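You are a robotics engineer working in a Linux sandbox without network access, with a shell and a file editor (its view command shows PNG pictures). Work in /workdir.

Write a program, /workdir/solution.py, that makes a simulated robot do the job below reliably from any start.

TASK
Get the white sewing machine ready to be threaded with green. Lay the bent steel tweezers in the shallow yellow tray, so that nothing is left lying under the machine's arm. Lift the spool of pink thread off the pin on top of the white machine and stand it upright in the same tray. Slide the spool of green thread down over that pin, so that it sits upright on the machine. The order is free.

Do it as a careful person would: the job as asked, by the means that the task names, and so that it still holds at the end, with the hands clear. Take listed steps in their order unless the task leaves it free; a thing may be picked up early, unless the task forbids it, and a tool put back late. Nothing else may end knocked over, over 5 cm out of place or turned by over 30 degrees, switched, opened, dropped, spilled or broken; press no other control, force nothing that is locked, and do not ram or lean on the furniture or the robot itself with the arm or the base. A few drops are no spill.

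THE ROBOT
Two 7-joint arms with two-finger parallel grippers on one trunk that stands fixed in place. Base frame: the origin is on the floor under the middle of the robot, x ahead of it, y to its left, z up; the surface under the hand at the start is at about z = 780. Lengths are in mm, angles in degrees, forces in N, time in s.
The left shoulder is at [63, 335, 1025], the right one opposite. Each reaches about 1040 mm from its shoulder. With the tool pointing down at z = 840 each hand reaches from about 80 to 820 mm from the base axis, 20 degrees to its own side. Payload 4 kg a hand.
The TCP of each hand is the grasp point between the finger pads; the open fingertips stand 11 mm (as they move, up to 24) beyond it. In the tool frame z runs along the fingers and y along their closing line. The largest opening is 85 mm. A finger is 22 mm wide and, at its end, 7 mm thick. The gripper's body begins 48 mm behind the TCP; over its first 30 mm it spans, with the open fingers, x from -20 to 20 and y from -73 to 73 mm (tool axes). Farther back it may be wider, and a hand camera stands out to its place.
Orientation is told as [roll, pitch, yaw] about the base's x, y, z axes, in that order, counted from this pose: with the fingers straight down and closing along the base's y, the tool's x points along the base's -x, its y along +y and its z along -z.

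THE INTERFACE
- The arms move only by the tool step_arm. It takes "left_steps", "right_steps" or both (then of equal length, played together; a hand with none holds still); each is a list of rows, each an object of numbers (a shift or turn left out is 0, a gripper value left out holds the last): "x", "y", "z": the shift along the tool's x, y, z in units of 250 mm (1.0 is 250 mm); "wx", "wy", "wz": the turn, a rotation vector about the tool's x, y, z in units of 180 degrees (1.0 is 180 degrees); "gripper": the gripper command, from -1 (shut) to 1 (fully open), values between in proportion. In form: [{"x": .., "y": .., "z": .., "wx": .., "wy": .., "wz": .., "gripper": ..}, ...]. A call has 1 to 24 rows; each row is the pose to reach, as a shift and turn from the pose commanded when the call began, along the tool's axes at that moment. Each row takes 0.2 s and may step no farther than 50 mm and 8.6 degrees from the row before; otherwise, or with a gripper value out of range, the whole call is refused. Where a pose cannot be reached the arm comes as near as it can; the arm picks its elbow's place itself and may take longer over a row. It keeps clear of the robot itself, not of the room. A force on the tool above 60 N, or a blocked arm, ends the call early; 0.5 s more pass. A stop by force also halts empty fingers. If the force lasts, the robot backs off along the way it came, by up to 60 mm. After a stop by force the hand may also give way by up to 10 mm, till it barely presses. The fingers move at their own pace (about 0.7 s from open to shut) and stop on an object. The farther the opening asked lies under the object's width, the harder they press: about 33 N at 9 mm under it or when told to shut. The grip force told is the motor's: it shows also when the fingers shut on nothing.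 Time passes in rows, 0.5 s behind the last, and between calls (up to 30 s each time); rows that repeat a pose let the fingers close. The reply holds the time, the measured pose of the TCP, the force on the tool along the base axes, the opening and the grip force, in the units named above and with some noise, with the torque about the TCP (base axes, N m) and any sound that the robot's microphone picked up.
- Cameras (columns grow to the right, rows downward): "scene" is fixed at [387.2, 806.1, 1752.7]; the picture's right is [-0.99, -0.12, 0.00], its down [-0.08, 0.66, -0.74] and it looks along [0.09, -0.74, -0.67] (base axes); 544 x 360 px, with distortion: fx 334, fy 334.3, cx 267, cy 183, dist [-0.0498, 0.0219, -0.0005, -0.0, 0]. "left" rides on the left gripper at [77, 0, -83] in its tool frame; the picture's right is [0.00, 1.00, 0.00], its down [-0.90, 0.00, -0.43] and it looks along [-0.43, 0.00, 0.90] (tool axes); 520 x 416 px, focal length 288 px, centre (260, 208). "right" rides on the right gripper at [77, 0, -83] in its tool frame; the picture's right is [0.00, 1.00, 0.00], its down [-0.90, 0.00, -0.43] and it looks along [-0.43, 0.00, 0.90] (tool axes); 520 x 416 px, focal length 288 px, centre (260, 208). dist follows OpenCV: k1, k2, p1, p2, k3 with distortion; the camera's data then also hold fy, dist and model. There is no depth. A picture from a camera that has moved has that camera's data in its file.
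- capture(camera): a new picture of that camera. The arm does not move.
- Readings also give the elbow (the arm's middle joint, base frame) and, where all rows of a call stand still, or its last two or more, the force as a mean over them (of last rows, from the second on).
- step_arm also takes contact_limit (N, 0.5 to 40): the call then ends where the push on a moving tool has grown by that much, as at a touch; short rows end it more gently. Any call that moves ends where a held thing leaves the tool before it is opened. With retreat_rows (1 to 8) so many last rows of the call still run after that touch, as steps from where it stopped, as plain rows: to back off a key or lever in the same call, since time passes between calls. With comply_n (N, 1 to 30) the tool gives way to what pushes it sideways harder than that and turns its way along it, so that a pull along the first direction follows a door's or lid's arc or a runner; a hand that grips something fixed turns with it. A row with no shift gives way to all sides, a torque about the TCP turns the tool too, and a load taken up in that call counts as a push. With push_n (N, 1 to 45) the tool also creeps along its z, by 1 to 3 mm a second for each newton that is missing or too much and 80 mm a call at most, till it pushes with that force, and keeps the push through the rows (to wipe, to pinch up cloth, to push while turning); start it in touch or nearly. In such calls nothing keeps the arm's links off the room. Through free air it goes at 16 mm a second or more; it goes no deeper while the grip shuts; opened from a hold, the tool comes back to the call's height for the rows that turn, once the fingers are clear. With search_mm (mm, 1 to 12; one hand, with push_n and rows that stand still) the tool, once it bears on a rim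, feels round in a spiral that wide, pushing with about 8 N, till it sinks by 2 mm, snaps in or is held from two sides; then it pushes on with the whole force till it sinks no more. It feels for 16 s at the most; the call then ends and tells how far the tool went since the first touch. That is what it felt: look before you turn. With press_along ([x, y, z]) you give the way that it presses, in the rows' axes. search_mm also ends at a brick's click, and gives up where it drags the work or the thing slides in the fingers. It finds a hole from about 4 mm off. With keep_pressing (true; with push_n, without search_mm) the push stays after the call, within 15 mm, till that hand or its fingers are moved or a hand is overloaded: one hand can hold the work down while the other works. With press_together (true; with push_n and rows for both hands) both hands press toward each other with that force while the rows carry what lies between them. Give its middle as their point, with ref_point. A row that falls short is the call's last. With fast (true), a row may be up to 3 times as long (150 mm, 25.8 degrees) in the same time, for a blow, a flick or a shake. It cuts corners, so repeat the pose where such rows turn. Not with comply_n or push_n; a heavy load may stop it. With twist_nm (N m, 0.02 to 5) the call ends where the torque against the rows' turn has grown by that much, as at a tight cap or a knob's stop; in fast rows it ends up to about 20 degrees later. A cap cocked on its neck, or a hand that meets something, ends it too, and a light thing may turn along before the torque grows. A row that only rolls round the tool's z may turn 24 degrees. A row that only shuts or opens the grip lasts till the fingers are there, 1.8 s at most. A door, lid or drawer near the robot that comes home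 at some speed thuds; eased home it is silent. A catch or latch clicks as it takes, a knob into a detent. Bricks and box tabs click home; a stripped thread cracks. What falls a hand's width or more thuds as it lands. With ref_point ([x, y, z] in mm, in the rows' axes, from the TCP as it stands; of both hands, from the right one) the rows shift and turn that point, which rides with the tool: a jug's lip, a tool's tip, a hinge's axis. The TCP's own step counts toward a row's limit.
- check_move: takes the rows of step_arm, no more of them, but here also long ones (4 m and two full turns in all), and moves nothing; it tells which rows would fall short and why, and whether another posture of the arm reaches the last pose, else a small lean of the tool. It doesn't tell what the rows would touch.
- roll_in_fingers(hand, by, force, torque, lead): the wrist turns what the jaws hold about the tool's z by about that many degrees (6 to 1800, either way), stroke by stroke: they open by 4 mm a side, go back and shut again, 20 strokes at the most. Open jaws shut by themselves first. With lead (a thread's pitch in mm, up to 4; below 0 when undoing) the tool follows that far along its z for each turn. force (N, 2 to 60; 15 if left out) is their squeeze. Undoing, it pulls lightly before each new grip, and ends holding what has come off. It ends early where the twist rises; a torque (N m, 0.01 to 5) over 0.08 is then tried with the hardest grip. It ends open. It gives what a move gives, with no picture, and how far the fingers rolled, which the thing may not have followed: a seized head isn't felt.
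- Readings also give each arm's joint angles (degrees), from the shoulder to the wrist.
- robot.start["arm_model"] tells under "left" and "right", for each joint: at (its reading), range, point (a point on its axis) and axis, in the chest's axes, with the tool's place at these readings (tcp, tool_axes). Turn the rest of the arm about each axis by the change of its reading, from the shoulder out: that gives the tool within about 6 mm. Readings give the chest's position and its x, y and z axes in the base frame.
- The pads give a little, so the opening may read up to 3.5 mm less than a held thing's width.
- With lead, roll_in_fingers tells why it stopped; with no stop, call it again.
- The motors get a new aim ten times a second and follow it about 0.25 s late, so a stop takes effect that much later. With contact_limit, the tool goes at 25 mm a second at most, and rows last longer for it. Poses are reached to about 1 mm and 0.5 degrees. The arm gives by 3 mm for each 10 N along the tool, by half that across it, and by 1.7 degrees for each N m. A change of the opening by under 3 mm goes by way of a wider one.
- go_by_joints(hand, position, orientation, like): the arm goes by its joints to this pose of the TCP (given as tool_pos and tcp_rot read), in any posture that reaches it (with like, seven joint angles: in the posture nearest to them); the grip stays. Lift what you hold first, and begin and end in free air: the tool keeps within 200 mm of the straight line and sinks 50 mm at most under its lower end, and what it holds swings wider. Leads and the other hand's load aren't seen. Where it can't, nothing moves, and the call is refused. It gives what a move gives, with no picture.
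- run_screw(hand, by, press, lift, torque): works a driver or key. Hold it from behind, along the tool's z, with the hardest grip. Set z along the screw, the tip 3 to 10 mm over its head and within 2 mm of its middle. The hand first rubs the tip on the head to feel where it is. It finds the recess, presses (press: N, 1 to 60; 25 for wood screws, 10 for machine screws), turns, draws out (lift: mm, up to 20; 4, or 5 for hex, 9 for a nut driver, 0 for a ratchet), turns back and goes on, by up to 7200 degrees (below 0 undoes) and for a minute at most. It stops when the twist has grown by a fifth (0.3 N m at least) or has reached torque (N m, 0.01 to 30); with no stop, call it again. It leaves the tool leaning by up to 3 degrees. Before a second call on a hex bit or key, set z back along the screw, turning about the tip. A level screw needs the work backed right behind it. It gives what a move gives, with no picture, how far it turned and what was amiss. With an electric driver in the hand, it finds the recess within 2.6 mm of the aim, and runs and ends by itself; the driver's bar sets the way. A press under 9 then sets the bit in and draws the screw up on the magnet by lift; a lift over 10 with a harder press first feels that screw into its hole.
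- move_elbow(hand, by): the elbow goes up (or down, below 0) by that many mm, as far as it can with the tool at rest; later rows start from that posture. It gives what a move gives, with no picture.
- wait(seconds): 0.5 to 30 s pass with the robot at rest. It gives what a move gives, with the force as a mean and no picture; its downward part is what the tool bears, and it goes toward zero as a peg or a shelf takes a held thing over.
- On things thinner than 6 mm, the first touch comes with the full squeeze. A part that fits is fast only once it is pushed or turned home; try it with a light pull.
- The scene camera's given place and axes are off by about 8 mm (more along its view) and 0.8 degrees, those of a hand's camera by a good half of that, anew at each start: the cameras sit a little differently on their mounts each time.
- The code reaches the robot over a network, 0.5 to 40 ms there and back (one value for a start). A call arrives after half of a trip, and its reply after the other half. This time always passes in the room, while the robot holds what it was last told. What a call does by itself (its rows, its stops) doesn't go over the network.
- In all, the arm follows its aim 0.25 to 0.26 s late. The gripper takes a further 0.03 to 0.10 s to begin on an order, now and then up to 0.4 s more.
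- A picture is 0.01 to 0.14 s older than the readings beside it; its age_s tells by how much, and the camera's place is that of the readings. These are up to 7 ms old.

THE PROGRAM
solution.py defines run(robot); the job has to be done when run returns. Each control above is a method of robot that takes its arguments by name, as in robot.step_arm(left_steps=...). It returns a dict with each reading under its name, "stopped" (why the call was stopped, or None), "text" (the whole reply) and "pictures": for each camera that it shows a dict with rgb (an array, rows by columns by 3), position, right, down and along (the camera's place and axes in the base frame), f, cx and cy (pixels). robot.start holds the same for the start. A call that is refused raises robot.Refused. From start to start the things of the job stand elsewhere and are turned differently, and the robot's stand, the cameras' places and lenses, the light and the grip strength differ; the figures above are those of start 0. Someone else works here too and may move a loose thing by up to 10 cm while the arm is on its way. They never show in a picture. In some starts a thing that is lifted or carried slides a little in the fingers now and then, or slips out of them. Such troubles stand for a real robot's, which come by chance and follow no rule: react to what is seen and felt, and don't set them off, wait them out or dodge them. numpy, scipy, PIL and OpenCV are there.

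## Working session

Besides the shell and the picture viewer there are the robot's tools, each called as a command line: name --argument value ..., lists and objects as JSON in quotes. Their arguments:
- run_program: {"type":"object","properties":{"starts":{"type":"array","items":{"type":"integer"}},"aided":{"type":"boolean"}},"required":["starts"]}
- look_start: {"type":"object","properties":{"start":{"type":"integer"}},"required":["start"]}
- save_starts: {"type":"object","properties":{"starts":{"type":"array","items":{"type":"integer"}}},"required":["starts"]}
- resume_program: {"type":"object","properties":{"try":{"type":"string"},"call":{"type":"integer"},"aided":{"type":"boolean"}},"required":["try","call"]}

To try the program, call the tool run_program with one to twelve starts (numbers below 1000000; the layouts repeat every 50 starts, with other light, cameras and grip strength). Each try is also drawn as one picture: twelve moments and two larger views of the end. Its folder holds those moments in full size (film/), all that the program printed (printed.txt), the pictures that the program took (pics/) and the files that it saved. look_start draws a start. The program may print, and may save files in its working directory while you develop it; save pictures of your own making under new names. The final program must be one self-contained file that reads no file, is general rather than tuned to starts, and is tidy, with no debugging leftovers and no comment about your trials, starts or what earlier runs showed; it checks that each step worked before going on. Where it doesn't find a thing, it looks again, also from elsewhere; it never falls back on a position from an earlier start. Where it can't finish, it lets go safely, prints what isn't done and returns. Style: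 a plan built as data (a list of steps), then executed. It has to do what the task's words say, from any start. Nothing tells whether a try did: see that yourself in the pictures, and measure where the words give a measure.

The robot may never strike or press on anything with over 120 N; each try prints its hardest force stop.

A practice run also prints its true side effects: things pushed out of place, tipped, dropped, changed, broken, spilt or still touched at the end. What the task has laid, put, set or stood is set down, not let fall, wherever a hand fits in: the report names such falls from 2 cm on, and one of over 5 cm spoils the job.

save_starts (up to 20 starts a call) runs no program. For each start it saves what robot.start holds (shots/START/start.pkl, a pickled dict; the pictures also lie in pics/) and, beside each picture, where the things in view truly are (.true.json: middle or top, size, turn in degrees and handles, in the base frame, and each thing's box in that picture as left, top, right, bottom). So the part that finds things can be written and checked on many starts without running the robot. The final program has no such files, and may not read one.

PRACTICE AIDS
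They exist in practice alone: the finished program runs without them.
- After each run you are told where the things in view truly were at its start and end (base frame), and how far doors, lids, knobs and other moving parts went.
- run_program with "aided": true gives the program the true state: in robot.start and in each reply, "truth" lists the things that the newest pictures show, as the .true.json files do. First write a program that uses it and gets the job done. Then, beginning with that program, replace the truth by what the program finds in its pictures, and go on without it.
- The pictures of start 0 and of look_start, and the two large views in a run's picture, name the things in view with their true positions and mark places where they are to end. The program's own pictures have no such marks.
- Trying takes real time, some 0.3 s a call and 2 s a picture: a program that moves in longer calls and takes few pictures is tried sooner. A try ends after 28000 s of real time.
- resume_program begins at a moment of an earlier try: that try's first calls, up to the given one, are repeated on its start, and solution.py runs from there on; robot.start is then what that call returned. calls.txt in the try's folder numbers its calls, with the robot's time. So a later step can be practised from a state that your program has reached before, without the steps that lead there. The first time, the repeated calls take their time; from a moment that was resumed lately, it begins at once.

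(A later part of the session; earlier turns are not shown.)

```bash
cd /workdir && (timeout 540 python3 tm2.py t 3 22 > g1.txt 2>&1 &) ; timeout 560 python3 tm2.py t 4 22 > p1.txt 2>&1; cat g1.txt p1.txt
```

```text
FAIL 17 bedfront [-162.   83.] 78 37s  no clear way to tweezers. no clear way to tweezers. no clear way to tweezers. no clear way to tweezers. no clear way to tweezers. 
OK   17 intray [-362.  428.] 105 25s  twee y105 d59 c10; no clear way to tray. - y44 d61 c-15; twee y44 d90 c-30; tray y-57 d91 c-9; 
FAIL 26 bedfront [-149.  195.] 100 33s  no clear way to tweezers. no clear way to tweezers. no clear way to tweezers. no clear way to tweezers. no clear way to tweezers. 
FAIL 26 bedfront [-142.  247.] 250 29s  no clear way to tweezers. no clear way to tweezers. no clear way to tweezers. no clear way to tweezers. no clear way to tweezers. 
OK   13 bed [-73. 204.] 226 15s  twee y25 d25 c-3; tray y57 d26 c5; 
OK   9 table [-198.  245.] 78 14s  twee y78 d90 c-30; tray y123 d91 c-9; 
FAIL 17 bedfront [-138.  230.] 248 27s  no clear way to tweezers. no clear way to tweezers. no clear way to tweezers. no clear way to tweezers. no clear way to tweezers. 
FAIL 13 bedfront [-160.  170.] 292 31s  no clear way to tweezers. no clear way to tweezers. no clear way to tweezers. no clear way to tweezers. no clear way to tweezers. 
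OK   13 intray [-304.  411.] 218 10s  twee y38 d59 c17; tray y57 d61 c0; 
FAIL 13 bed [-56. 223.] 106 31s  no clear way to tweezers. no clear way to tweezers. no clear way to tweezers. no clear way to tweezers. no clear way to tweezers. 
OK   3 bytray [-333.  318.] 71 11s  twee y71 d90 c-3; tray y57 d95 c22; 
OK   22 bed [-69. 133.] 141 16s  twee y-38 d25 c-10; tray y123 d39 c53; 
OK   26 bytray [-252.  447.] 267 11s  twee y87 d90 c-30; tray y57 d91 c-9; 
FAIL 26 bedfront [-148.   53.] 270 28s  no clear way to tweezers. no clear way to tweezers. no clear way to tweezers. no clear way to tweezers. no clear way to tweezers. 
OK   13 table [-372.  221.] 205 23s  twee y25 d59 c-21; no clear way to tray. - y0 d61 c-15; twee y0 d90 c-30; tray y-122 d114 c103; 
OK   9 bytray [-392.  387.] 31 13s  twee y31 d90 c-12; tray y123 d91 c0; 
OK   22 intray [-350.  424.] 119 12s  twee y119 d90 c-7; tray y123 d91 c0; 
OK   17 bedfront [-146.  249.] 63 9s  twee y63 d40 c2; tray y57 d42 c-2; 
OK   13 bed [-87. 167.] 359 18s  twee y15 d25 c-5; tray y57 d26 c5; 
FAIL 17 bed [-12.  85.] 184 36s  no clear way to tweezers. no clear way to tweezers. no clear way to tweezers. no clear way to tweezers. no clear way to tweezers. 
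OK   26 intray [-314.  356.] 135 14s  twee y135 d90 c-12; tray y57 d92 c4; 
OK   9 bytray [-355.  469.] 354 9s  twee y-5 d90 c11; tray y-57 d94 c22; 
OK   10 bedfront [-142.  -16.] 76 11s  twee y76 d40 c19; tray y123 d41 c3; 
FAIL 10 bytray [-332.  468.] 177 34s  no clear way to tweezers. no clear way to tweezers. no clear way to tweezers. no clear way to tweezers. no clear way to tweezers. 
OK   26 table [-262.  413.] 187 11s  twee y7 d90 c-22; tray y57 d92 c-9; 
OK   9 bytray [-255.  384.] 96 11s  twee y96 d90 c-22; tray y123 d91 c-9; 
FAIL 10 bedfront [-157.  258.] 77 36s  no clear way to tweezers. no clear way to tweezers. no clear way to tweezers. no clear way to tweezers. no clear way to tweezers. 
FAIL 13 bedfront [-164.  242.] 311 31s  no clear way to tweezers. no clear way to tweezers. no clear way to tweezers. no clear way to tweezers. no clear way to tweezers. 
OK   13 bytray [-408.  437.] 84 26s  twee y84 d59 c-11; no clear way to tray. - y45 d61 c-15; twee y45 d90 c-30; tray y-122 d114 c103; 
OK   13 table [-456.  270.] 182 11s  twee y2 d90 c-30; tray y-122 d114 c103; 
OK   13 bytray [-406.  411.] 253 8s  twee y73 d40 c2; tray y57 d41 c-4; 
OK   26 bytray [-402.  415.] 173 11s  twee y173 d90 c-22; tray y57 d92 c-9; 
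OK   26 bytray [-254.  401.] 215 11s  twee y35 d90 c-25; tray y57 d91 c-9; 
FAIL 10 bedfront [-147.   65.] 89 27s  no clear way to tweezers. no clear way to tweezers. no clear way to tweezers. no clear way to tweezers. no clear way to tweezers. 
FAIL 13 bedfront [-155.   77.] 277 20s  no clear way to tweezers. no clear way to tweezers. no clear way to tweezers. no clear way to tweezers. no clear way to tweezers. 
OK   26 bed [-74. 160.] 2 19s  twee y-20 d25 c-3; tray y-57 d26 c5; 
FAIL 3 bed [-33. 177.] 122 36s  no clear way to tweezers. no clear way to tweezers. no clear way to tweezers. no clear way to tweezers. no clear way to tweezers. 
OK   22 bytray [-411.  437.] 277 12s  twee y97 d90 c-25; tray y57 d91 c-9; 
OK   10 bed [-25. 248.] 192 16s  twee y12 d25 c8; tray y123 d40 c50; 
OK   3 intray [-306.  402.] 23 11s  twee y23 d90 c-12; tray y-57 d91 c0; 
OK   22 intray [-324.  420.] 282 11s  twee y102 d90 c-22; tray y57 d91 c-9; 
```

```bash
cd /workdir && ls && wc -l dev/*.py && cat mk.sh && cat dev/a_head.py dev/b_arm.py
```

```text
cal.py
cal2.py
dev
g1.txt
heldcases.pkl
lay.py
lg.py
mk.sh
mock.py
mont.py
mounts.pkl
p1.txt
pics
runs
sh.py
shots
solution.py
start0
t1.py
t2.py
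t3.py
t4.py
t5.py
t6.py
t7.py
tab.py
tl.py
tm.py
tm2.py
tr.sh
tv1.py
tv2.pkl
tv2.py
tv3.py
tv4.py
tv5.py
tv6.py
tv7.py
tv8.py
twcases.pkl
vd.py
vt.py
z.py
  172 dev/a_head.py
  202 dev/b_arm.py
  168 dev/c_see.py
  246 dev/d_find.py
   14 dev/e1.py
   16 dev/e2.py
   68 dev/e3.py
   68 dev/e4.py
   18 dev/e5.py
   86 dev/e6.py
  608 dev/e_job.py
    8 dev/go0.py
   40 dev/kin.py
   58 dev/lib0.py
   22 dev/r1.py
   22 dev/r2.py
   69 dev/x_log.py
 1885 total
#!/bin/bash
cd /workdir; cat dev/a_head.py dev/b_arm.py dev/c_see.py dev/d_find.py dev/e_job.py "$@" > solution.py; python3 -c "import solution"
"""Get the white sewing machine ready to be threaded with green.

The right arm does the work and finds everything with its own camera; the left arm stands aside.
Lengths are in mm, angles in degrees, places in the base frame unless a name says otherwise.
"""
import contextlib
import copy
import functools
import itertools
import warnings
from collections import namedtuple

import cv2
import numpy as np
from scipy.spatial.transform import Rotation as Rot

UP = np.array([0.0, 0.0, 1.0])
TOOL_AT_ZERO = np.diag([-1.0, 1.0, -1.0])
CAMERA_IN_TOOL = np.array([77.0, 0.0, -83.0])
CAMERA_TILT = 25.5

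# Sizes of the things and the heights of what they rest on.
TABLE, BED, PIN_FOOT, PIN_LENGTH = 780.0, 859.0, 1071.0, 47.0
SPOOL_HEIGHT, SPOOL_RADIUS = 43.0, 14.0
SPOOLS = {"pink spool": "pink", "green spool": "green"}
TWEEZERS_LENGTH = 128.0
THINNEST = {"tweezers": 0.7, "pink spool": 20, "green spool": 20}     # under these openings the fingers are empty
TRAY_FLOOR, TRAY_RIM = 782.0, 798.0
TRAY_OUTER, TRAY_INNER = np.array([65.0, 45.0]), np.array([61.0, 41.0])

# The machine as rounded boxes (low corner, high corner, rounding); origin under the pin, x to its back.
MACHINE = [
    ([-120, -64, 700], [10, 272, BED], 12),     # bed
    ([-96, -62, 700], [30, 58, 1069], 16),      # pillar
    ([-63, 0, 985], [20, 272, 1063], 8),        # arm
    ([-56, 138, 935], [20, 272, 1063], 8),      # head
    ([-32, 186, 850], [8, 216, 950], 2),        # needle and presser foot
    ([-118, -32, 880], [-80, 26, 1040], 10),    # dials and reverse lever
    ([-75, -85, 960], [5, -50, 1040], 10),      # handwheel
    ([-54, -2, 1060], [-38, 36, 1088], 3),      # bobbin winder
    ([-62, 125, 1055], [10, 215, 1082], 5),     # tension dial and thread guides
]
BOBBIN_MARK = np.array([-55.0, 204.5, 0.0])     # the red spot under the bobbin's cover
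# What stands round it: the second machine, the wall, the pedal, the iron and the small wares.
SURROUNDINGS = [
    ([90, -70, 700], [330, 340, 1125], 10),
    ([200, -2000, 0], [900, 2000, 2500], 0),
    ([-240, -275, 700], [-100, -175, 815], 5),
    ([-330, -2000, 700], [330, -380, 930], 10),
    ([-60, 300, 700], [330, 2000, 870], 10),
]
# The part of the table where loose things are looked for.
WORK_AREA = [([-506, -380, 0], [80, 600, 2000], 0)]
# The table top and the robot's own uprights, in the base frame.
FIXTURES = [
    ([-2000, -2000, 0], [2000, 2000, TABLE], 0),
    ([-300, -110, 0], [-20, 110, 2000], 50),
    ([0, -395, 0], [125, -270, 950], 55),
]
UNEXPLORED = [([150, -2000, 0], [2000, 2000, 1130], 0)]


class Failure(Exception):
    """A step that could not be done."""


# ---------------------------------------------------------------- geometry

def heading(yaw):
    return np.array([np.cos(np.radians(yaw)), np.sin(np.radians(yaw)), 0.0])


def yaw_of(direction):
    return float(np.degrees(np.arctan2(direction[1], direction[0])))


def unit(vector):
    return vector / np.linalg.norm(vector, axis=-1, keepdims=True)


def about_z(yaw):
    return np.column_stack([heading(yaw), heading(yaw + 90), UP])


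def at_height(point, z):
    return np.array([point[0], point[1], z], float)


def wrapped(angle, period=360):
    return (angle + period / 2) % period - period / 2


def aim(yaw, dip):
    """Tool axes for fingers that point along yaw, dip under the horizon, close level and have the camera on top."""
    cos, sin = np.cos(np.radians(dip)), np.sin(np.radians(dip))
    x, z = heading(yaw) * sin + UP * cos, heading(yaw) * cos - UP * sin
    return np.column_stack([x, np.cross(z, x), z])


def viewpoint(target, yaw, dip, distance):
    """The tool pose whose camera sees target along yaw, dip under the horizon, a little above the picture's middle."""
    rot = aim(yaw, dip - CAMERA_TILT + 7)
    return target - aim(yaw, dip)[:, 2] * distance - rot @ CAMERA_IN_TOOL, rot


def apart(poses, others):
    """How unlike two lists of poses are; a degree counts as 3 mm."""
    return max(np.linalg.norm(pos - other) + 3 * np.degrees(Rot.from_matrix(rot.T @ turned).magnitude())
               for (pos, rot), (other, turned) in zip(poses, others))


def fingertip_reach(gap):
    """How far the fingertips stand beyond the TCP; they swing forward as they shut."""
    return np.sqrt(57.5 ** 2 - (gap / 2 - 5.5) ** 2) - 33


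def block(*spans, n=3):
    return list(itertools.product(*[np.linspace(a, b, n) for a, b in spans]))


@functools.lru_cache
def hand_points(gap):
    """Points on the outside of the hand, in the tool frame."""
    tip, points = fingertip_reach(gap), []
    for side in (1, -1):
        points += [(x, side * y, z) for x in (-11, 11) for y in (gap / 2, gap / 2 + 7)
                   for z in np.linspace(tip, tip - 37, 7)]
        points += [(x, side * ((gap / 2 + 32) * (1 - t) + 68 * t), (tip - 51) * (1 - t) - 78 * t)
                   for x in (-13.5, 13.5) for t in np.linspace(0, 1, 6)]
        points += block((-13.5, 13.5), (side * 30, side * 62), (-80, -90), n=2)
        points += block((-20, 20), (side * 13, side * (gap / 2 + 14)), (tip - 44, -80))
    points += block((-35, -63), (-17, 17), (-77, -120), n=2)
    points += [(-63, y, z) for y in np.linspace(-17, 17, 5) for z in (-77, -84, -91, -100)]
    points += block((40, 85), (-45, 45), (-135, -165))
    points += [(x, y, z) for y in (-14, 14) for x, z in ((63, -90), (89, -78), (101, -104), (75, -116))]
    points += [(45 * np.cos(a), 45 * np.sin(a), z) for z in (-100, -140, -180) for a in np.arange(12) * np.pi / 6]
    return np.array(points, float)


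def placed_boxes(boxes, origin=(0, 0, 0), yaw=0):
    return [(np.array(origin, float), about_z(yaw), np.add(low, r), np.subtract(high, r), r) for low, high, r in boxes]


def clearance(boxes, points):
    """Distance from each point to the nearest box, below zero inside one."""
    nearest = np.full(points.shape[:-1], np.inf)
    for origin, axes, low, high, rounding in boxes:
        local = (points - origin) @ axes
        out = np.maximum(low - local, local - high)
        distance = np.linalg.norm(np.maximum(out, 0), axis=-1) + np.minimum(out.max(-1), 0) - rounding
        nearest = np.minimum(nearest, distance)
    return nearest


def least_clearance(boxes, points, enough):
    """The least distance between any point and any box, or enough if it is more."""
    low, high = points.reshape(-1, 3).min(axis=0), points.reshape(-1, 3).max(axis=0)
    near = [box for box in boxes if clearance([box], (low + high) / 2) < np.linalg.norm(high - low) / 2 + enough]
    return min(enough, clearance(near, points).min())


def hidden(boxes, eye, points):
    """Whether a box stands between the eye and each point."""
    blocked = np.zeros(points.shape[:-1], bool)
    for origin, axes, low, high, rounding in boxes:
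        start, way = (eye - origin) @ axes, (points - eye) @ axes + 1e-9
        one, other = (low - rounding - start) / way, (high + rounding - start) / way
        enter, leave = np.minimum(one, other).max(-1), np.maximum(one, other).min(-1)
        blocked |= (enter < leave) & (enter < 1) & (leave > 0)
    return blocked


# ---------------------------------------------------------------- the arm

class Kinematics:
    """Forward and inverse kinematics of one arm, for many postures at once."""

    def __init__(self, start, side):
        model, chest = start["arm_model"][side], np.array(start["chest position"])
        self.at = np.array(model["at"])
        self.low, self.high = np.array(model["range"]).T
        self.axis = np.array(model["axis"]) / np.linalg.norm(model["axis"], axis=1, keepdims=True)
        self.point = np.array(model["point"]) + chest
        self.tcp = np.array(model["tcp"]) + chest
        self.tool = Rot.from_matrix(np.array(model["tool_axes"]).T).as_matrix()

    def forward(self, q):
        """TCP, tool axes, joint points and Jacobian (lengths in units of 300 mm)."""
        q = np.atleast_2d(q)
        rot, shift = np.tile(np.eye(3), (len(q), 1, 1)), np.zeros((len(q), 3))
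        points, axes = [], []
        for j in range(7):
            points.append(rot @ self.point[j] + shift)
            axes.append(rot @ self.axis[j])
            angle, cross = np.radians(q[:, j] - self.at[j])[:, None, None], np.cross(np.eye(3), self.axis[j])
            rot = rot @ (np.eye(3) + np.sin(angle) * cross + (1 - np.cos(angle)) * (cross @ cross))
            shift = points[-1] - rot @ self.point[j]
        tcp, points, axes = rot @ self.tcp + shift, np.stack(points, 1), np.stack(axes, 1)
        return tcp, rot @ self.tool, points, np.concatenate([np.cross(axes, tcp[:, None] - points) / 300, axes], 2)

    def solve(self, pos, rot, q, rounds):
        """Postures near q that reach the poses, and which of them do."""
        for _ in range(rounds):
            tcp, tool, _, jac = self.forward(q)
            error = np.hstack([(pos - tcp) / 300, Rot.from_matrix(rot @ tool.transpose(0, 2, 1)).as_rotvec()])
            normal = jac.transpose(0, 2, 1) @ jac + 2e-3 * np.eye(6)
            step = (jac @ np.linalg.solve(normal, error[..., None]))[..., 0]
            step /= np.maximum(1, np.abs(step).max(1, keepdims=True) / 0.4)
            q = np.clip(q + np.degrees(step), self.low + 1, self.high - 1)
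        return q, np.linalg.norm(error, axis=1) < 0.005

    def link_points(self, q):
        """Points along the middle of the upper arm, the forearm and the wrist."""
        tcp, tool, points, _ = self.forward(q)
        chain = [points[:, 1], points[:, 3], points[:, 5], tcp - 190 * tool[:, :, 2]]
        return np.stack([a + (b - a) * t for a, b in zip(chain, chain[1:]) for t in np.linspace(0.2, 1, 5)], 1)

    def strain(self, q):
        """A cost that grows near the joints' limits and near singular postures."""
        margin = np.minimum(q - self.low, self.high - q)
        weakest = np.linalg.svd(self.forward(q)[3], compute_uv=False)[:, -1]
        return (np.maximum(0, 1 - margin / 20) ** 2).sum(1) * 60 + np.maximum(0, 1 - weakest / 0.2) ** 2 * 30


class Arm:
    """One arm: planned moves by its joints, straight moves of the tool, and the fingers."""
    LINK_RADIUS = 52

    def __init__(self, robot, side, obstacles):
        self.robot, self.side, self.obstacles = robot, side, obstacles
        self.kinematics = Kinematics(robot.start, side)
        self.random = np.random.default_rng(0)
        self.reply = robot.start
        self.pos, self.rot = self.measured()    # the pose that is commanded
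        self.load = []                          # points on what the hand holds, in the tool frame

    def reading(self, name):
        return np.array(self.reply[f"{self.side}_{name}"], float)

    def measured(self):
        return self.reading("tool_pos"), Rot.from_euler("xyz", self.reading("tcp_rot"), degrees=True).as_matrix() @ TOOL_AT_ZERO

    @property
    def gap(self):
        return float(self.reading("finger_gap"))

    def step(self, rows, **options):
        self.reply = self.robot.step_arm(**{f"{self.side}_steps": rows}, **options)
        if self.reply["stopped"]:
            self.pos, self.rot = self.measured()
        return not self.reply["stopped"]

    def line(self, pos, rot=None, stride=25, **options):
        """Move the tool straight to a pose; False if it was stopped on the way."""
        rot = self.rot if rot is None else rot
        while True:
            shift = self.rot.T @ (pos - self.pos)
            turn = Rot.from_matrix(self.rot.T @ rot).as_rotvec(degrees=True)
            count = int(max(np.linalg.norm(shift) / stride, np.linalg.norm(turn) / 5)) + 1
            shares = np.arange(1, min(count, 24) + 1) / count
            rows = [dict(zip(("x", "y", "z", "wx", "wy", "wz"), (np.r_[shift / 250, turn / 180] * s).tolist()))
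                    for s in shares]
            if not self.step(rows, **options):
                return False
            self.pos = self.pos + self.rot @ shift * shares[-1]
            self.rot = self.rot @ Rot.from_rotvec(turn * shares[-1], degrees=True).as_matrix()
            if count <= 24:
                return True

    def rest(self):
        self.reply = self.robot.wait(seconds=0.5)

    def trim(self):
        """Take out what is left between the commanded and the measured pose."""
        wanted = self.pos, self.rot
        self.rest()
        self.pos, self.rot = self.measured()
        self.line(*wanted)

    def grip(self, gap):
        self.step([{"gripper": float(np.clip(gap / 42.5 - 1, -1, 1))}])

    def link_clearance(self, q):
        points = self.kinematics.link_points(q)
        tcp, tool, joints, _ = self.kinematics.forward(q)
        hand = tcp[:, None] - tool[:, None, :, 2] * np.array([0, 60, 120])[:, None]
        upper = np.concatenate([joints[:, 1:2], points[:, :4]], 1)
        own = np.linalg.norm(hand[:, :, None] - upper[:, None], axis=-1).min((1, 2)) - 160
        return np.minimum(own, clearance(self.obstacles(), points[:, 1:]).min(1) - self.LINK_RADIUS)

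    def postures(self, options):
        """For options (cost, poses) the postures from which the poses can be passed in turn, cheapest first."""
        if not options:
            return []
        kin, now = self.kinematics, self.reading("joint angles")
        each = int(np.clip(1500 // len(options), 8, 60))
        owner = np.repeat(np.arange(len(options)), each)
        easy = np.array([0, 45, 0, 95, 0, 0, 0])
        q = easy + self.random.normal(size=(len(owner), 7)) * [45, 20, 35, 25, 50, 40, 60]
        q[::each] = now
        cost, first = np.array([option[0] for option in options], float)[owner], None
        strain = np.zeros(len(owner))
        for k in range(len(options[0][1])):
            pos, rot = (np.array([option[1][k][i] for option in options])[owner] for i in (0, 1))
            before = q
            q, good = kin.solve(pos, rot, q, 20 if k else 45)
            first = first if k else q
            room = self.link_clearance(q)
            good &= (room > 15) & (np.minimum(q - kin.low, kin.high - q).min(1) > 4)
            if k:
                good &= np.abs(q - before).max(1) < 50
            strain = np.maximum(strain, kin.strain(q) + np.maximum(0, 70 - room) * 0.5)
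            owner, q, first, cost, strain = (a[good] for a in (owner, q, first, cost, strain))
            if not len(owner):
                return []
        cost += strain + np.abs(first - now).max(1) * 0.1 + np.abs(first - easy) @ [0.03, 0.1, 0.08, 0, 0.06, 0, 0.06]
        return [(owner[i], first[i]) for i in np.argsort(cost)]

    def room(self, q):
        """The least room round the arm, the hand and what it may hold, in each posture."""
        tcp, tool, _, _ = self.kinematics.forward(q)
        points = tcp[:, None] + np.vstack([hand_points(self.gap)[::2], *self.load]) @ tool.transpose(0, 2, 1)
        return np.minimum(self.link_clearance(q), clearance(self.obstacles(), points).min(1))

    def is_free(self, *postures):
        """Whether the way keeps 35 mm of room; near its two ends it may be as tight as they are."""
        legs = [np.linspace(a, b, int(np.abs(b - a).max() / 2) + 2) for a, b in zip(postures, postures[1:])]
        room = self.room(np.vstack(legs))
        steps = np.arange(len(room))
        needed = np.minimum(35, np.minimum(room[0] - 2 + steps, room[-1] - 2 + steps[::-1]))
        return bool((room >= needed).all())

    def route(self, goal):
        """Postures that lead to the goal with room to spare, or None."""
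        now = self.reading("joint angles")
        if self.is_free(now, goal):
            return [goal]
        share = self.random.uniform(0, 1, (600, 1))
        vias = now + (goal - now) * share + self.random.normal(size=(600, 7)) * self.random.uniform(4, 30, (600, 1))
        vias = np.clip(vias, self.kinematics.low + 5, self.kinematics.high - 5)
        vias = vias[self.room(vias) > 60]
        length = np.linalg.norm(vias - now, axis=1) + np.linalg.norm(vias - goal, axis=1)
        return next(([via, goal] for via in vias[np.argsort(length)[:120:2]] if self.is_free(now, via, goal)), None)

    def swing(self, goal, pose=None):
        """Go straight in joint space, in pieces short enough for the robot to take them as they are."""
        now = self.reading("joint angles")
        tcp = self.kinematics.forward(np.linspace(now, goal, 21))[0]
        bulge = np.linalg.norm(tcp - np.linspace(tcp[0], tcp[-1], 21), axis=1).max()
        if bulge > 110 or tcp[:, 2].min() < min(tcp[0, 2], tcp[-1, 2]) - 30:
            return self.swing((now + goal) / 2) and self.swing(goal, pose)
        pos, rot = pose or [a[0] for a in self.kinematics.forward(goal)[:2]]
        with warnings.catch_warnings():
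            warnings.simplefilter("ignore")
            angles = Rot.from_matrix(rot @ TOOL_AT_ZERO).as_euler("xyz", degrees=True)
        try:
            self.reply = self.robot.go_by_joints(hand=self.side, position=pos.tolist(), orientation=angles.tolist(),
                                                 like=goal.tolist())
        except self.robot.Refused:
            return False
        self.pos, self.rot = self.measured() if self.reply["stopped"] else (pos, rot)
        return not self.reply["stopped"]

    def travel(self, options):
        """Go to the first pose of the best option (cost, poses, ...) that can be carried out, and return that option."""
        for index, goal in self.postures(options)[:40:4]:
            route, before = self.route(goal), self.reply
            if route and all(self.swing(via) for via in route[:-1]) and self.swing(goal, options[index][1][0]):
                return options[index]
            if self.reply is not before and self.reply["stopped"]:
                break
        return None
```

```bash
cd /workdir && sed -n 1,420p dev/e_job.py
```

```text
# ---------------------------------------------------------------- what the robot knows

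class Survey:
    """The right arm with its camera, and what it has seen so far."""
    OVERVIEW = np.array([385.0, -150.0, 1300.0])
    # Where to look on the table, from the pin.
    TABLE_SPOTS = [(-380, 100), (-380, 350), (-220, 250), (-220, 80), (-380, -120), (-200, 450), (-250, -200)]
    BED_SPOT = (-45, 150)

    def __init__(self, robot):
        self.robot = robot
        self.arm = Arm(robot, "right", self.obstacles)
        self.fixtures, self.machine = placed_boxes(FIXTURES), placed_boxes(UNEXPLORED)
        self.mounts = []
        self.pin, self.facing = None, 0.0
        self.things = {}                    # by name, where each loose thing was last seen
        self.held, self.hold = None, None   # the name of what is in the hand, and its place in the tool frame
        self.fallen = set()                 # what has slipped from the fingers and has not been set down since

    @property
    def fixed(self):
        return self.fixtures + self.machine

    def loose(self, *without):
        return [box for name, thing in self.things.items() if name not in (*without, self.held) for box in thing.boxes()]

    def obstacles(self):
        return self.fixed + self.loose()

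    def from_pin(self, x, y, z):
        return at_height(self.pin, z) + about_z(self.facing) @ [x, y, 0]

    def set_machine(self, pin):
        self.pin = at_height(pin, PIN_FOOT)
        self.machine = placed_boxes(MACHINE + SURROUNDINGS, at_height(pin, 0), self.facing)

    def rests(self, points, level, slack=0):
        """Whether a thing can rest at these points on this level."""
        points = points * [1, 1, 0] + UP * level
        area = placed_boxes(WORK_AREA, at_height(self.pin, 0), self.facing)
        return ((clearance(area, points) < slack) & (clearance(self.fixed, points - 15 * UP) < -8)
                & (clearance(self.fixed, points + 8 * UP) > 0))

    def level_under(self, point):
        """The height of the surface on which a thing at this point lies, or would land."""
        if "tray" in self.things and self.things["tray"].inside(point) > 0:
            return TRAY_FLOOR
        return next((level for level in (PIN_FOOT, BED) if point[2] >= level and self.rests(point, level)), TABLE)

    def room(self, poses, gap, without=None):
        """The least room round the hand along the poses. The table and the bed count only where it would scrape them."""
        hand = hand_points(gap)
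        points = np.array([pos + hand @ rot.T for pos, rot in poses])
        steps = [np.linspace(a, b, int(np.abs(b - a).max() / 15) + 2) for a, b in zip(points, points[1:])]
        points, (table, *fixtures), (bed, *machine) = np.concatenate([points, *steps]), self.fixtures, self.machine
        if clearance([table, bed], points).min() < 2.5:
            return 0
        return max(0, least_clearance(fixtures + machine + self.loose(without), points, 30))

    @property
    def holds_spool_top_up(self):
        """Whether a spool is so in the fingers that it is upright when they point a little downward."""
        return self.held in SPOOLS and self.hold.axis @ aim(0, 40)[2] > np.cos(np.radians(38))

    def take(self, name, hold):
        self.held, self.hold = name, hold
        self.arm.load = list(hold.points()) if name else []

    def check_hold(self):
        """Fail if the fingers have lost what they held, and note about where it fell."""
        if self.held and self.arm.gap < THINNEST[self.held]:
            name, thing = self.held, self.hold.moved(*self.arm.measured())
            self.things[name] = thing._replace(middle=at_height(thing.middle, self.level_under(thing.middle) + 4))
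            self.fallen.add(name)
            self.take(None, None)
            raise Failure(f"the fingers lost the {name}")

    def picture(self):
        """A new picture with the hand and its load left out. It also tells how a held spool sits."""
        self.arm.rest()
        self.check_hold()
        view = View(self.robot.capture(camera="right")["pictures"]["right"], self.arm.gap, np.zeros(4))
        if len(self.mounts) < 3 and view.gap > 50:
            self.mounts += [mount for mount in [find_mount(view)] if mount is not None]
        view.set_mount(np.median(self.mounts or [np.zeros(4)], axis=0))
        if self.holds_spool_top_up:
            self.take(self.held, find_held_spool(view, SPOOLS[self.held]) or self.hold)
        if self.held:
            view.hide(view.from_tool(np.vstack([self.hold.points() + [0, side, 0] for side in (-2, 2)])))
        view.hide_hand()
        return view

    def note(self, name, thing, rough):
        """Keep where a thing was seen, unless a rough sight merely confirms what is known."""
        if not (rough and name in self.things and np.linalg.norm(thing.middle - self.things[name].middle) < 25):
            self.things[name] = thing

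    def look(self, tweezers_near=None):
        """Note the tray and the spools in a new picture, and the tweezers if a point is given; the names of those seen."""
        view, seen = self.picture(), {}
        tray = find_tray(view, self.things.get("tray"), self.rests)
        if tray:
            seen["tray"] = tray
        for name in SPOOLS.keys() - {self.held}:
            for spool in find_spools(view, SPOOLS[name], (TABLE, BED, PIN_FOOT), functools.partial(self.rests, slack=25))[:1]:
                seen[name] = spool
        for name, thing in seen.items():
            self.note(name, thing, rough=np.linalg.norm(thing.middle - view.position) > 330)
        return set(seen) | ({"tweezers"} if tweezers_near is not None and self.spot_tweezers(view, tweezers_near) else set())

    def spot_tweezers(self, view, near):
        around = at_height(near, self.level_under(near))
        clarity, tweezers = find_tweezers(view, around, 150, self.rests, self.fixed + self.loose("tweezers"))
        if clarity < 0.45:
            return False
        tweezers = fit_ends(view, tweezers, self.fixed + self.loose("tweezers", "tray"))
        inside = self.things["tray"].inside(tweezers.points())
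        if inside.min() < -4 < inside.max():    # they lean on the rim, so they are nearer to the camera than they seem
            toward = view.position - tweezers.middle
            tweezers = tweezers._replace(middle=tweezers.middle + toward * 8 / toward[2] - 8 * UP)
        self.note("tweezers", tweezers, rough=clarity < 0.62)
        return True

    def face(self, target, yaw, dip, distance):
        """Bring the camera to about this view of the target; False if there is no way."""
        options, obstacles, hand = [], self.obstacles(), np.vstack([hand_points(85), *self.arm.load])
        for turn, lean in itertools.product(range(-180, 180, 15), (0, -8, -16)):
            pos, rot = viewpoint(target, self.facing + yaw + turn, dip + lean, distance)
            blocked = hidden(self.machine, pos + rot @ CAMERA_IN_TOOL, target + 10 * UP)
            if not blocked and clearance(obstacles, pos + hand @ rot.T).min() > 20:
                options.append((abs(turn) * 0.3 + abs(lean), [(pos, rot)]))
        arrived = self.arm.travel(options) is not None
        self.check_hold()
        if arrived and not self.held and self.arm.gap < 80:
            self.arm.grip(85)
        return arrived

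    def sees(self, name, target, turn, far=False):
        """Look at a place in the way that suits the thing and the surface there."""
        level = self.level_under(target)
        if level >= BED:
            view = turn / 6, 45, 240
        elif name == "tweezers":    # steel glares from straight above, but only from there do the tray's walls hide nothing
            view = 75 + turn, 85 - abs(turn) / 4 if level == TRAY_FLOOR else 60, 260
        else:
            view = 75 + turn, 52, 430 if far else 260
        return self.face(target, *view) and name in self.look(target if name == "tweezers" else None)

    def locate(self, name):
        """Get a close, fresh look at a thing: where it was last, and failing that all over the machine and the table."""
        table = [self.from_pin(x, y, TABLE) for x, y in self.TABLE_SPOTS]
        bed, top = self.from_pin(*self.BED_SPOT, BED), self.from_pin(0, 0, PIN_FOOT + 10)
        tray = [self.things["tray"].middle] if "tray" in self.things else []
        places = {"tweezers": [bed] + tray + table, "tray": table}.get(name, table + [bed, top])
        for turn in (0, -50, 50):
            if name in self.things and self.sees(name, self.things[name].middle, turn):
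                return self.things[name]
            for place in places:
                if self.sees(name, place, turn, far=True) and (place is bed or self.sees(name, self.things[name].middle, turn)):
                    return self.things[name]
        raise Failure(f"there is no sight of the {name}")

    def pin_spool(self, view):
        """The pink spool at the height of the machine's pin, within the arm's reach."""
        spools = find_spools(view, "pink", [PIN_FOOT], lambda point, level: np.linalg.norm(point[:2]) < 1250)
        return next((spool for spool in spools if spool.upright), None)

    def find_machine(self):
        """Find the white machine by the pink spool on its pin: from afar first, then from close by."""
        for yaw, dip, side in ((0, 22, 0), (-20, 28, 0), (20, 28, 0), (10, 15, -150), (-10, 35, 100)):
            if self.arm.travel([(0, [(self.OVERVIEW + [0, side, 0], aim(yaw, dip))])]):
                spool = self.pin_spool(self.picture())
                if spool:
                    break
        else:
            raise Failure("there is no sight of a pink spool on a machine")
        self.set_machine(spool.middle)
        for yaw, dip in ((12, 43), (0, 36), (25, 38)):
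            if self.face(self.from_pin(-95, 85, 1050), yaw, dip, 270):
                view = self.picture()
                spool = self.pin_spool(view)
                facing = spool and find_facing(view, spool.middle)
                if facing is not None:
                    self.facing, self.things["pink spool"] = facing, spool
                    self.set_machine(spool.middle)
                    return
        raise Failure("the machine does not show clearly from close by")

    def on_pin(self, spool):
        return spool.upright and np.linalg.norm(spool.middle - self.pin - UP * SPOOL_HEIGHT / 2) < 8


# ---------------------------------------------------------------- what the robot does

class Job(Survey):
    """The actions and the checks that the plan is made of. An option is a cost and a list of tool poses."""
    LEFT_PARKING = np.array([300.0, 620.0, 1250.0])
    TWEEZERS_DIPS = (90, 60, 40, 25)
    SPOOL_DIPS = (30, 26, 23)   # flatter reaches farther; under the last the hand would meet the table

    def __init__(self, robot):
        super().__init__(robot)
        self.left = Arm(robot, "left", lambda: placed_boxes(FIXTURES[:2]))
        self.pin_dip = self.SPOOL_DIPS[0]

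    # ---- moves that all actions share

    def approach(self, plan, target=None):
        """Go to the first pose of plan()'s best option and look from there; plan anew while things are not as expected."""
        for attempt in range(4):
            chosen = self.arm.travel(plan())
            self.check_hold()
            if not chosen:
                raise Failure("there is no clear way to the " + (target or "place"))
            seen = self.look(self.things[target].middle if target == "tweezers" else None)
            if target and target not in seen and attempt == 0:
                self.locate(target)
                continue
            option = min(plan(), key=lambda option: apart(option[1], chosen[1]), default=None)
            if option and apart(option[1], chosen[1]) < 20:
                return option
        raise Failure("things keep moving")

    def advance(self, *poses):
        """Go gently through the poses; where something is in the way, go back and fail."""
        passed = [(self.arm.pos, self.arm.rot)]
        for pose in poses:
            if not self.arm.line(*pose, contact_limit=8):
                self.withdraw(*passed[::-1])
                raise Failure("something is in the way")
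            passed.append(pose)

    def withdraw(self, *poses):
        for pose in poses:
            self.arm.line(*pose, stride=15)
        self.check_hold()

    def above(self, height):
        return self.arm.pos + UP * height, self.arm.rot

    def lower(self, pos, rot=None, force=2):
        """Go down till the hand or its load touches, at most 8 mm past a pose; how high above that pose it ends."""
        self.arm.line(pos - 8 * UP, rot, stride=3, contact_limit=force)
        return self.arm.pos[2] - pos[2]

    def shut_on(self, name, thing, *way_back):
        opening = self.arm.gap
        self.arm.grip(0)
        if self.arm.gap < THINNEST[name]:
            self.arm.grip(opening)
            self.withdraw(*way_back)
            raise Failure(f"the fingers missed the {name}")
        self.take(name, thing.relative_to(*self.arm.measured()))

    def release(self, gap):
        """Open the fingers and note where the thing has been left."""
        self.things[self.held] = self.hold.moved(*self.arm.measured())
        self.fallen.discard(self.held)
        self.take(None, None)
        self.arm.grip(gap)

    # ---- the tweezers

    def layable_dips(self):
        """The slopes of the fingers with which the arm could then reach into the tray."""
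        holds = {dip: Tweezers(np.array([0, 0, 20]), aim(0, dip)[0]) for dip in self.TWEEZERS_DIPS}
        return [dip for dip, hold in holds.items() if self.arm.postures(self.tweezers_placings(self.tray_lines(), hold))]

    def tweezers_grasps(self, layable):
        """From above where there is room. Under the machine's arm from the front: shutting swings them into line."""
        tweezers, options = self.things["tweezers"], []
        level = self.level_under(tweezers.middle)
        ways = [(tweezers.yaw + turn, dip) for turn in (0, 180) for dip in self.TWEEZERS_DIPS]
        ways += [(self.facing + turn, 25) for turn in range(-40, 41, 5) if level == BED]
        for (yaw, dip), offset in itertools.product(ways, (0, 12, -12, 25, -25, 38, -38)):
            skew, rot = wrapped(tweezers.yaw - yaw, 180), aim(yaw, dip)
            gap, pinch = 26 + abs(skew) * 0.48, at_height(tweezers.middle, level) + heading(yaw + skew) * offset
            slanted = dip < 90      # then only the pads' lower corners reach down, and they must reach past the pinch
            touch = pinch + heading(yaw) * 8 * slanted - rot @ [-11 * slanted, 0, fingertip_reach(gap)]
            down = [(touch + 14 * UP, rot), (touch + 6 * UP, rot)]
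            room = abs(skew) < 66 and min(self.room(down, gap, "tweezers"), self.room(down, 0, "tweezers"))
            for steeper in (0, 12, 24) if room > 3 else ():
                poses = [(touch - rot[:, 2] * 110 + 5 * UP, aim(yaw, dip + steeper)), *down]
                if self.room(poses[:2], gap, "tweezers") > 3:
                    cost = abs(skew) * 0.3 + (90 - dip) * 0.3 + abs(offset) * 0.7 + steeper - min(room, 15) * 2
                    in_line = Tweezers(pinch - heading(yaw) * offset + 4 * UP, heading(yaw))
                    options.append((cost + 100 * (dip not in layable), poses, gap, in_line))
        return options

    def pick_tweezers(self):
        plan = functools.partial(self.tweezers_grasps, self.layable_dips())
        _, (standoff, hover, (work, _)), gap, in_line = self.approach(plan, "tweezers")
        self.arm.grip(gap)
        self.advance(hover)
        if self.lower(work - 6 * UP, force=3) > 6:
            self.withdraw(hover, standoff)
            raise Failure("the fingers did not get down beside the tweezers")
        self.arm.line(*self.above((fingertip_reach(gap) - fingertip_reach(11)) * self.arm.rot[2, 2]))
        self.shut_on("tweezers", in_line, hover, standoff)
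        self.withdraw(hover, standoff)

    def tweezers_placings(self, lines, hold):
        """One end goes down first and slides into its corner, which leaves the most room for the other."""
        level_dip, options = np.degrees(np.arctan2(*hold.axis[[0, 2]])), []
        lead = hold.along(TWEEZERS_LENGTH / 2)[0]
        spools = self.loose("tweezers", "tray")
        for (middle, yaw), pitch in itertools.product(lines, (2, 5, 15, 25)):
            def pose(forward, height, pitch):
                rot = aim(yaw, level_dip + pitch)
                return middle + heading(yaw) * forward + UP * (4 + height) - rot @ lead, rot

            steep = max(pitch, 10)
            poses = [pose(59, 30, steep), pose(59, 6, steep), pose(67, 6, steep), pose(66, 4, pitch)]
            poses.insert(0, (poses[0][0] - poses[0][1][:, 2] * 115, poses[0][1]))
            room = min(self.room(poses, 18, "tweezers"), clearance(spools, Tweezers(middle + 8 * UP, heading(yaw)).points()).min() - 2)
            if room > 2:
                options.append((pitch * 5 - min(room, 25), poses))
        return options

    def lay_tweezers(self, lines, target):
        _, (_, hover, *way) = self.approach(lambda: self.tweezers_placings(lines(), self.hold), target)
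        self.advance(hover)
        all(self.arm.line(*pose, stride=4, contact_limit=5) for pose in way)
        laid = way[-1][0] - 4 * UP, way[-1][1]
        if self.lower(*laid, force=1.5) > 8:
            self.lower(*laid, force=8)
        self.release(18)
        self.withdraw(self.above(60))

    # ---- the spools

    def spool_grips(self, spool, dips):
        """Costs and tool poses. Those that do not leave it top up in the fingers serve to get it to a better place."""
        if not spool.lying:
            for dip, yaw in itertools.product(dips, range(-40, 50, 10) if self.on_pin(spool) else range(-180, 180, 10)):
                rot = aim(self.facing + yaw, dip)
                yield abs(dip - dips[0]) * 3, spool.middle + 7.5 * UP - rot[:, 2] * 6, rot
            return
        ways = [(0, 0, dip + 90, 3) for dip in dips] + [(0, turn, dips[0] + 90, 3) for turn in (-15, 15)]
        ways += [(150, turn + skew, dip, 3) for turn in range(0, 360, 90) for skew in (0, -15, 15) for dip in (85, 65, 45, 30)]
        ways += [(180, turn, dip, 19) for turn in (90, 270) for dip in (90, 60)]     # by its ends, over the tray's rim
        for cost, turn, dip, height in ways:
            rot, tip = aim(spool.yaw + turn, dip), fingertip_reach(28)
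            pos = spool.middle - rot[:, 2] * (tip - 11) + spool.axis * 8 * (dip > 90)
            pos[2] = spool.middle[2] - SPOOL_RADIUS + height - min((rot @ [x, 0, tip])[2] for x in (-11, 11))
            yield cost + abs(wrapped(turn, 90)) + abs(dip - dips[0] - 90) * 0.3, pos, rot

    def spool_grasps(self, name):
        spool, options = self.things[name], []
        dips = self.SPOOL_DIPS if name == "pink spool" else (self.pin_dip, self.pin_dip + 3)
        for cost, pos, rot in self.spool_grips(spool, dips):
            poses = [(pos - rot[:, 2] * (100 if spool.lying else 80) + 25 * UP, rot), (pos, rot), (pos + 60 * UP, rot)]
            width = 2 * SPOOL_RADIUS + 17 * abs(rot[:, 1] @ spool.axis)
            for play in (18, 10):
                room = self.room(poses, round(width + play), name)
                if room > 2:
                    options.append((cost - min(room, 30) + (18 - play) * 2, poses, width + play))
                    break
        return options

    def pick_spool(self, name):
        _, (standoff, work, lifted), gap = self.approach(lambda: self.spool_grasps(name), name)
        spool = self.things[name]
        on_pin = self.on_pin(spool)
        self.arm.grip(gap)
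        self.advance(work)
        self.shut_on(name, spool, standoff)
        if on_pin:
            self.picture()
            self.pin_dip = round(np.degrees(np.arcsin(-work[1][2, 2])))
            if np.linalg.norm((self.held_ends()[1] - spool.middle)[:2]) < 5:     # in the fingers it shows best
                self.set_machine(self.held_ends()[1])
        if not self.arm.line(*lifted, stride=6, contact_limit=15):
            self.check_hold()
            self.lower(work[0], force=4)
            self.release(gap)
            self.withdraw(standoff)
            raise Failure(f"the {name} is stuck")
        if on_pin:
            self.leave_pin()
        if not self.holds_spool_top_up:
            raise Failure(f"the {name} has to be laid down and taken anew")

    def leave_pin(self):
        """Lift the held spool clear of the pin, however it has slid in the fingers, and draw back."""
        self.picture()
        missing = PIN_FOOT + PIN_LENGTH + 12 - self.held_ends()[0][2]
        self.withdraw(self.above(max(missing, 0)))
        self.withdraw((self.arm.pos - heading(yaw_of(self.arm.rot[:, 2])) * 60, self.arm.rot))

    def held_ends(self):
        """The foot and the top of the held spool."""
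        return self.hold.moved(*self.arm.measured()).along(-SPOOL_HEIGHT / 2, SPOOL_HEIGHT / 2)

    def spool_pose(self, foot, yaw, lean):
        """The tool pose in which the held spool stands on a spot, upright but for the lean."""
        rot = aim(yaw, np.degrees(np.arctan2(-self.hold.axis[2], self.hold.axis[0])) + lean)
        return foot - rot @ self.hold.along(-SPOOL_HEIGHT / 2)[0], rot

    def spool_placings(self, spots):
        options = []
        for (cost, spot), yaw in itertools.product(spots, range(-180, 180, 15)):
            for lean in (0, 4, 8, 13, 18):
                pos, rot = self.spool_pose(spot, yaw, lean)
                poses = [(pos - rot[:, 2] * 115 + 30 * UP, rot), (pos + 35 * UP, rot), (pos, rot)]
                room = self.room(poses[2:], 38) and self.room(poses, 38)
                if room > 3:
                    options.append((cost + lean * 1.5 - min(room, 15), poses))
                    break
        return options

    def spool_layings(self):
        """Ways to lay the held spool on the open table, best crosswise, where the hand can come from either end."""
        axis, options = self.hold.axis, []
        dip = 70 if abs(axis[1]) > 0.7 else np.degrees(np.arctan2(axis[0], axis[2])) % 180
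        for (cost, spot), yaw in itertools.product(self.table_spots(), range(0, 360, 30)):
            rot = aim(self.facing + yaw, dip)
            pos = spot + SPOOL_RADIUS * UP - rot @ self.hold.middle
```

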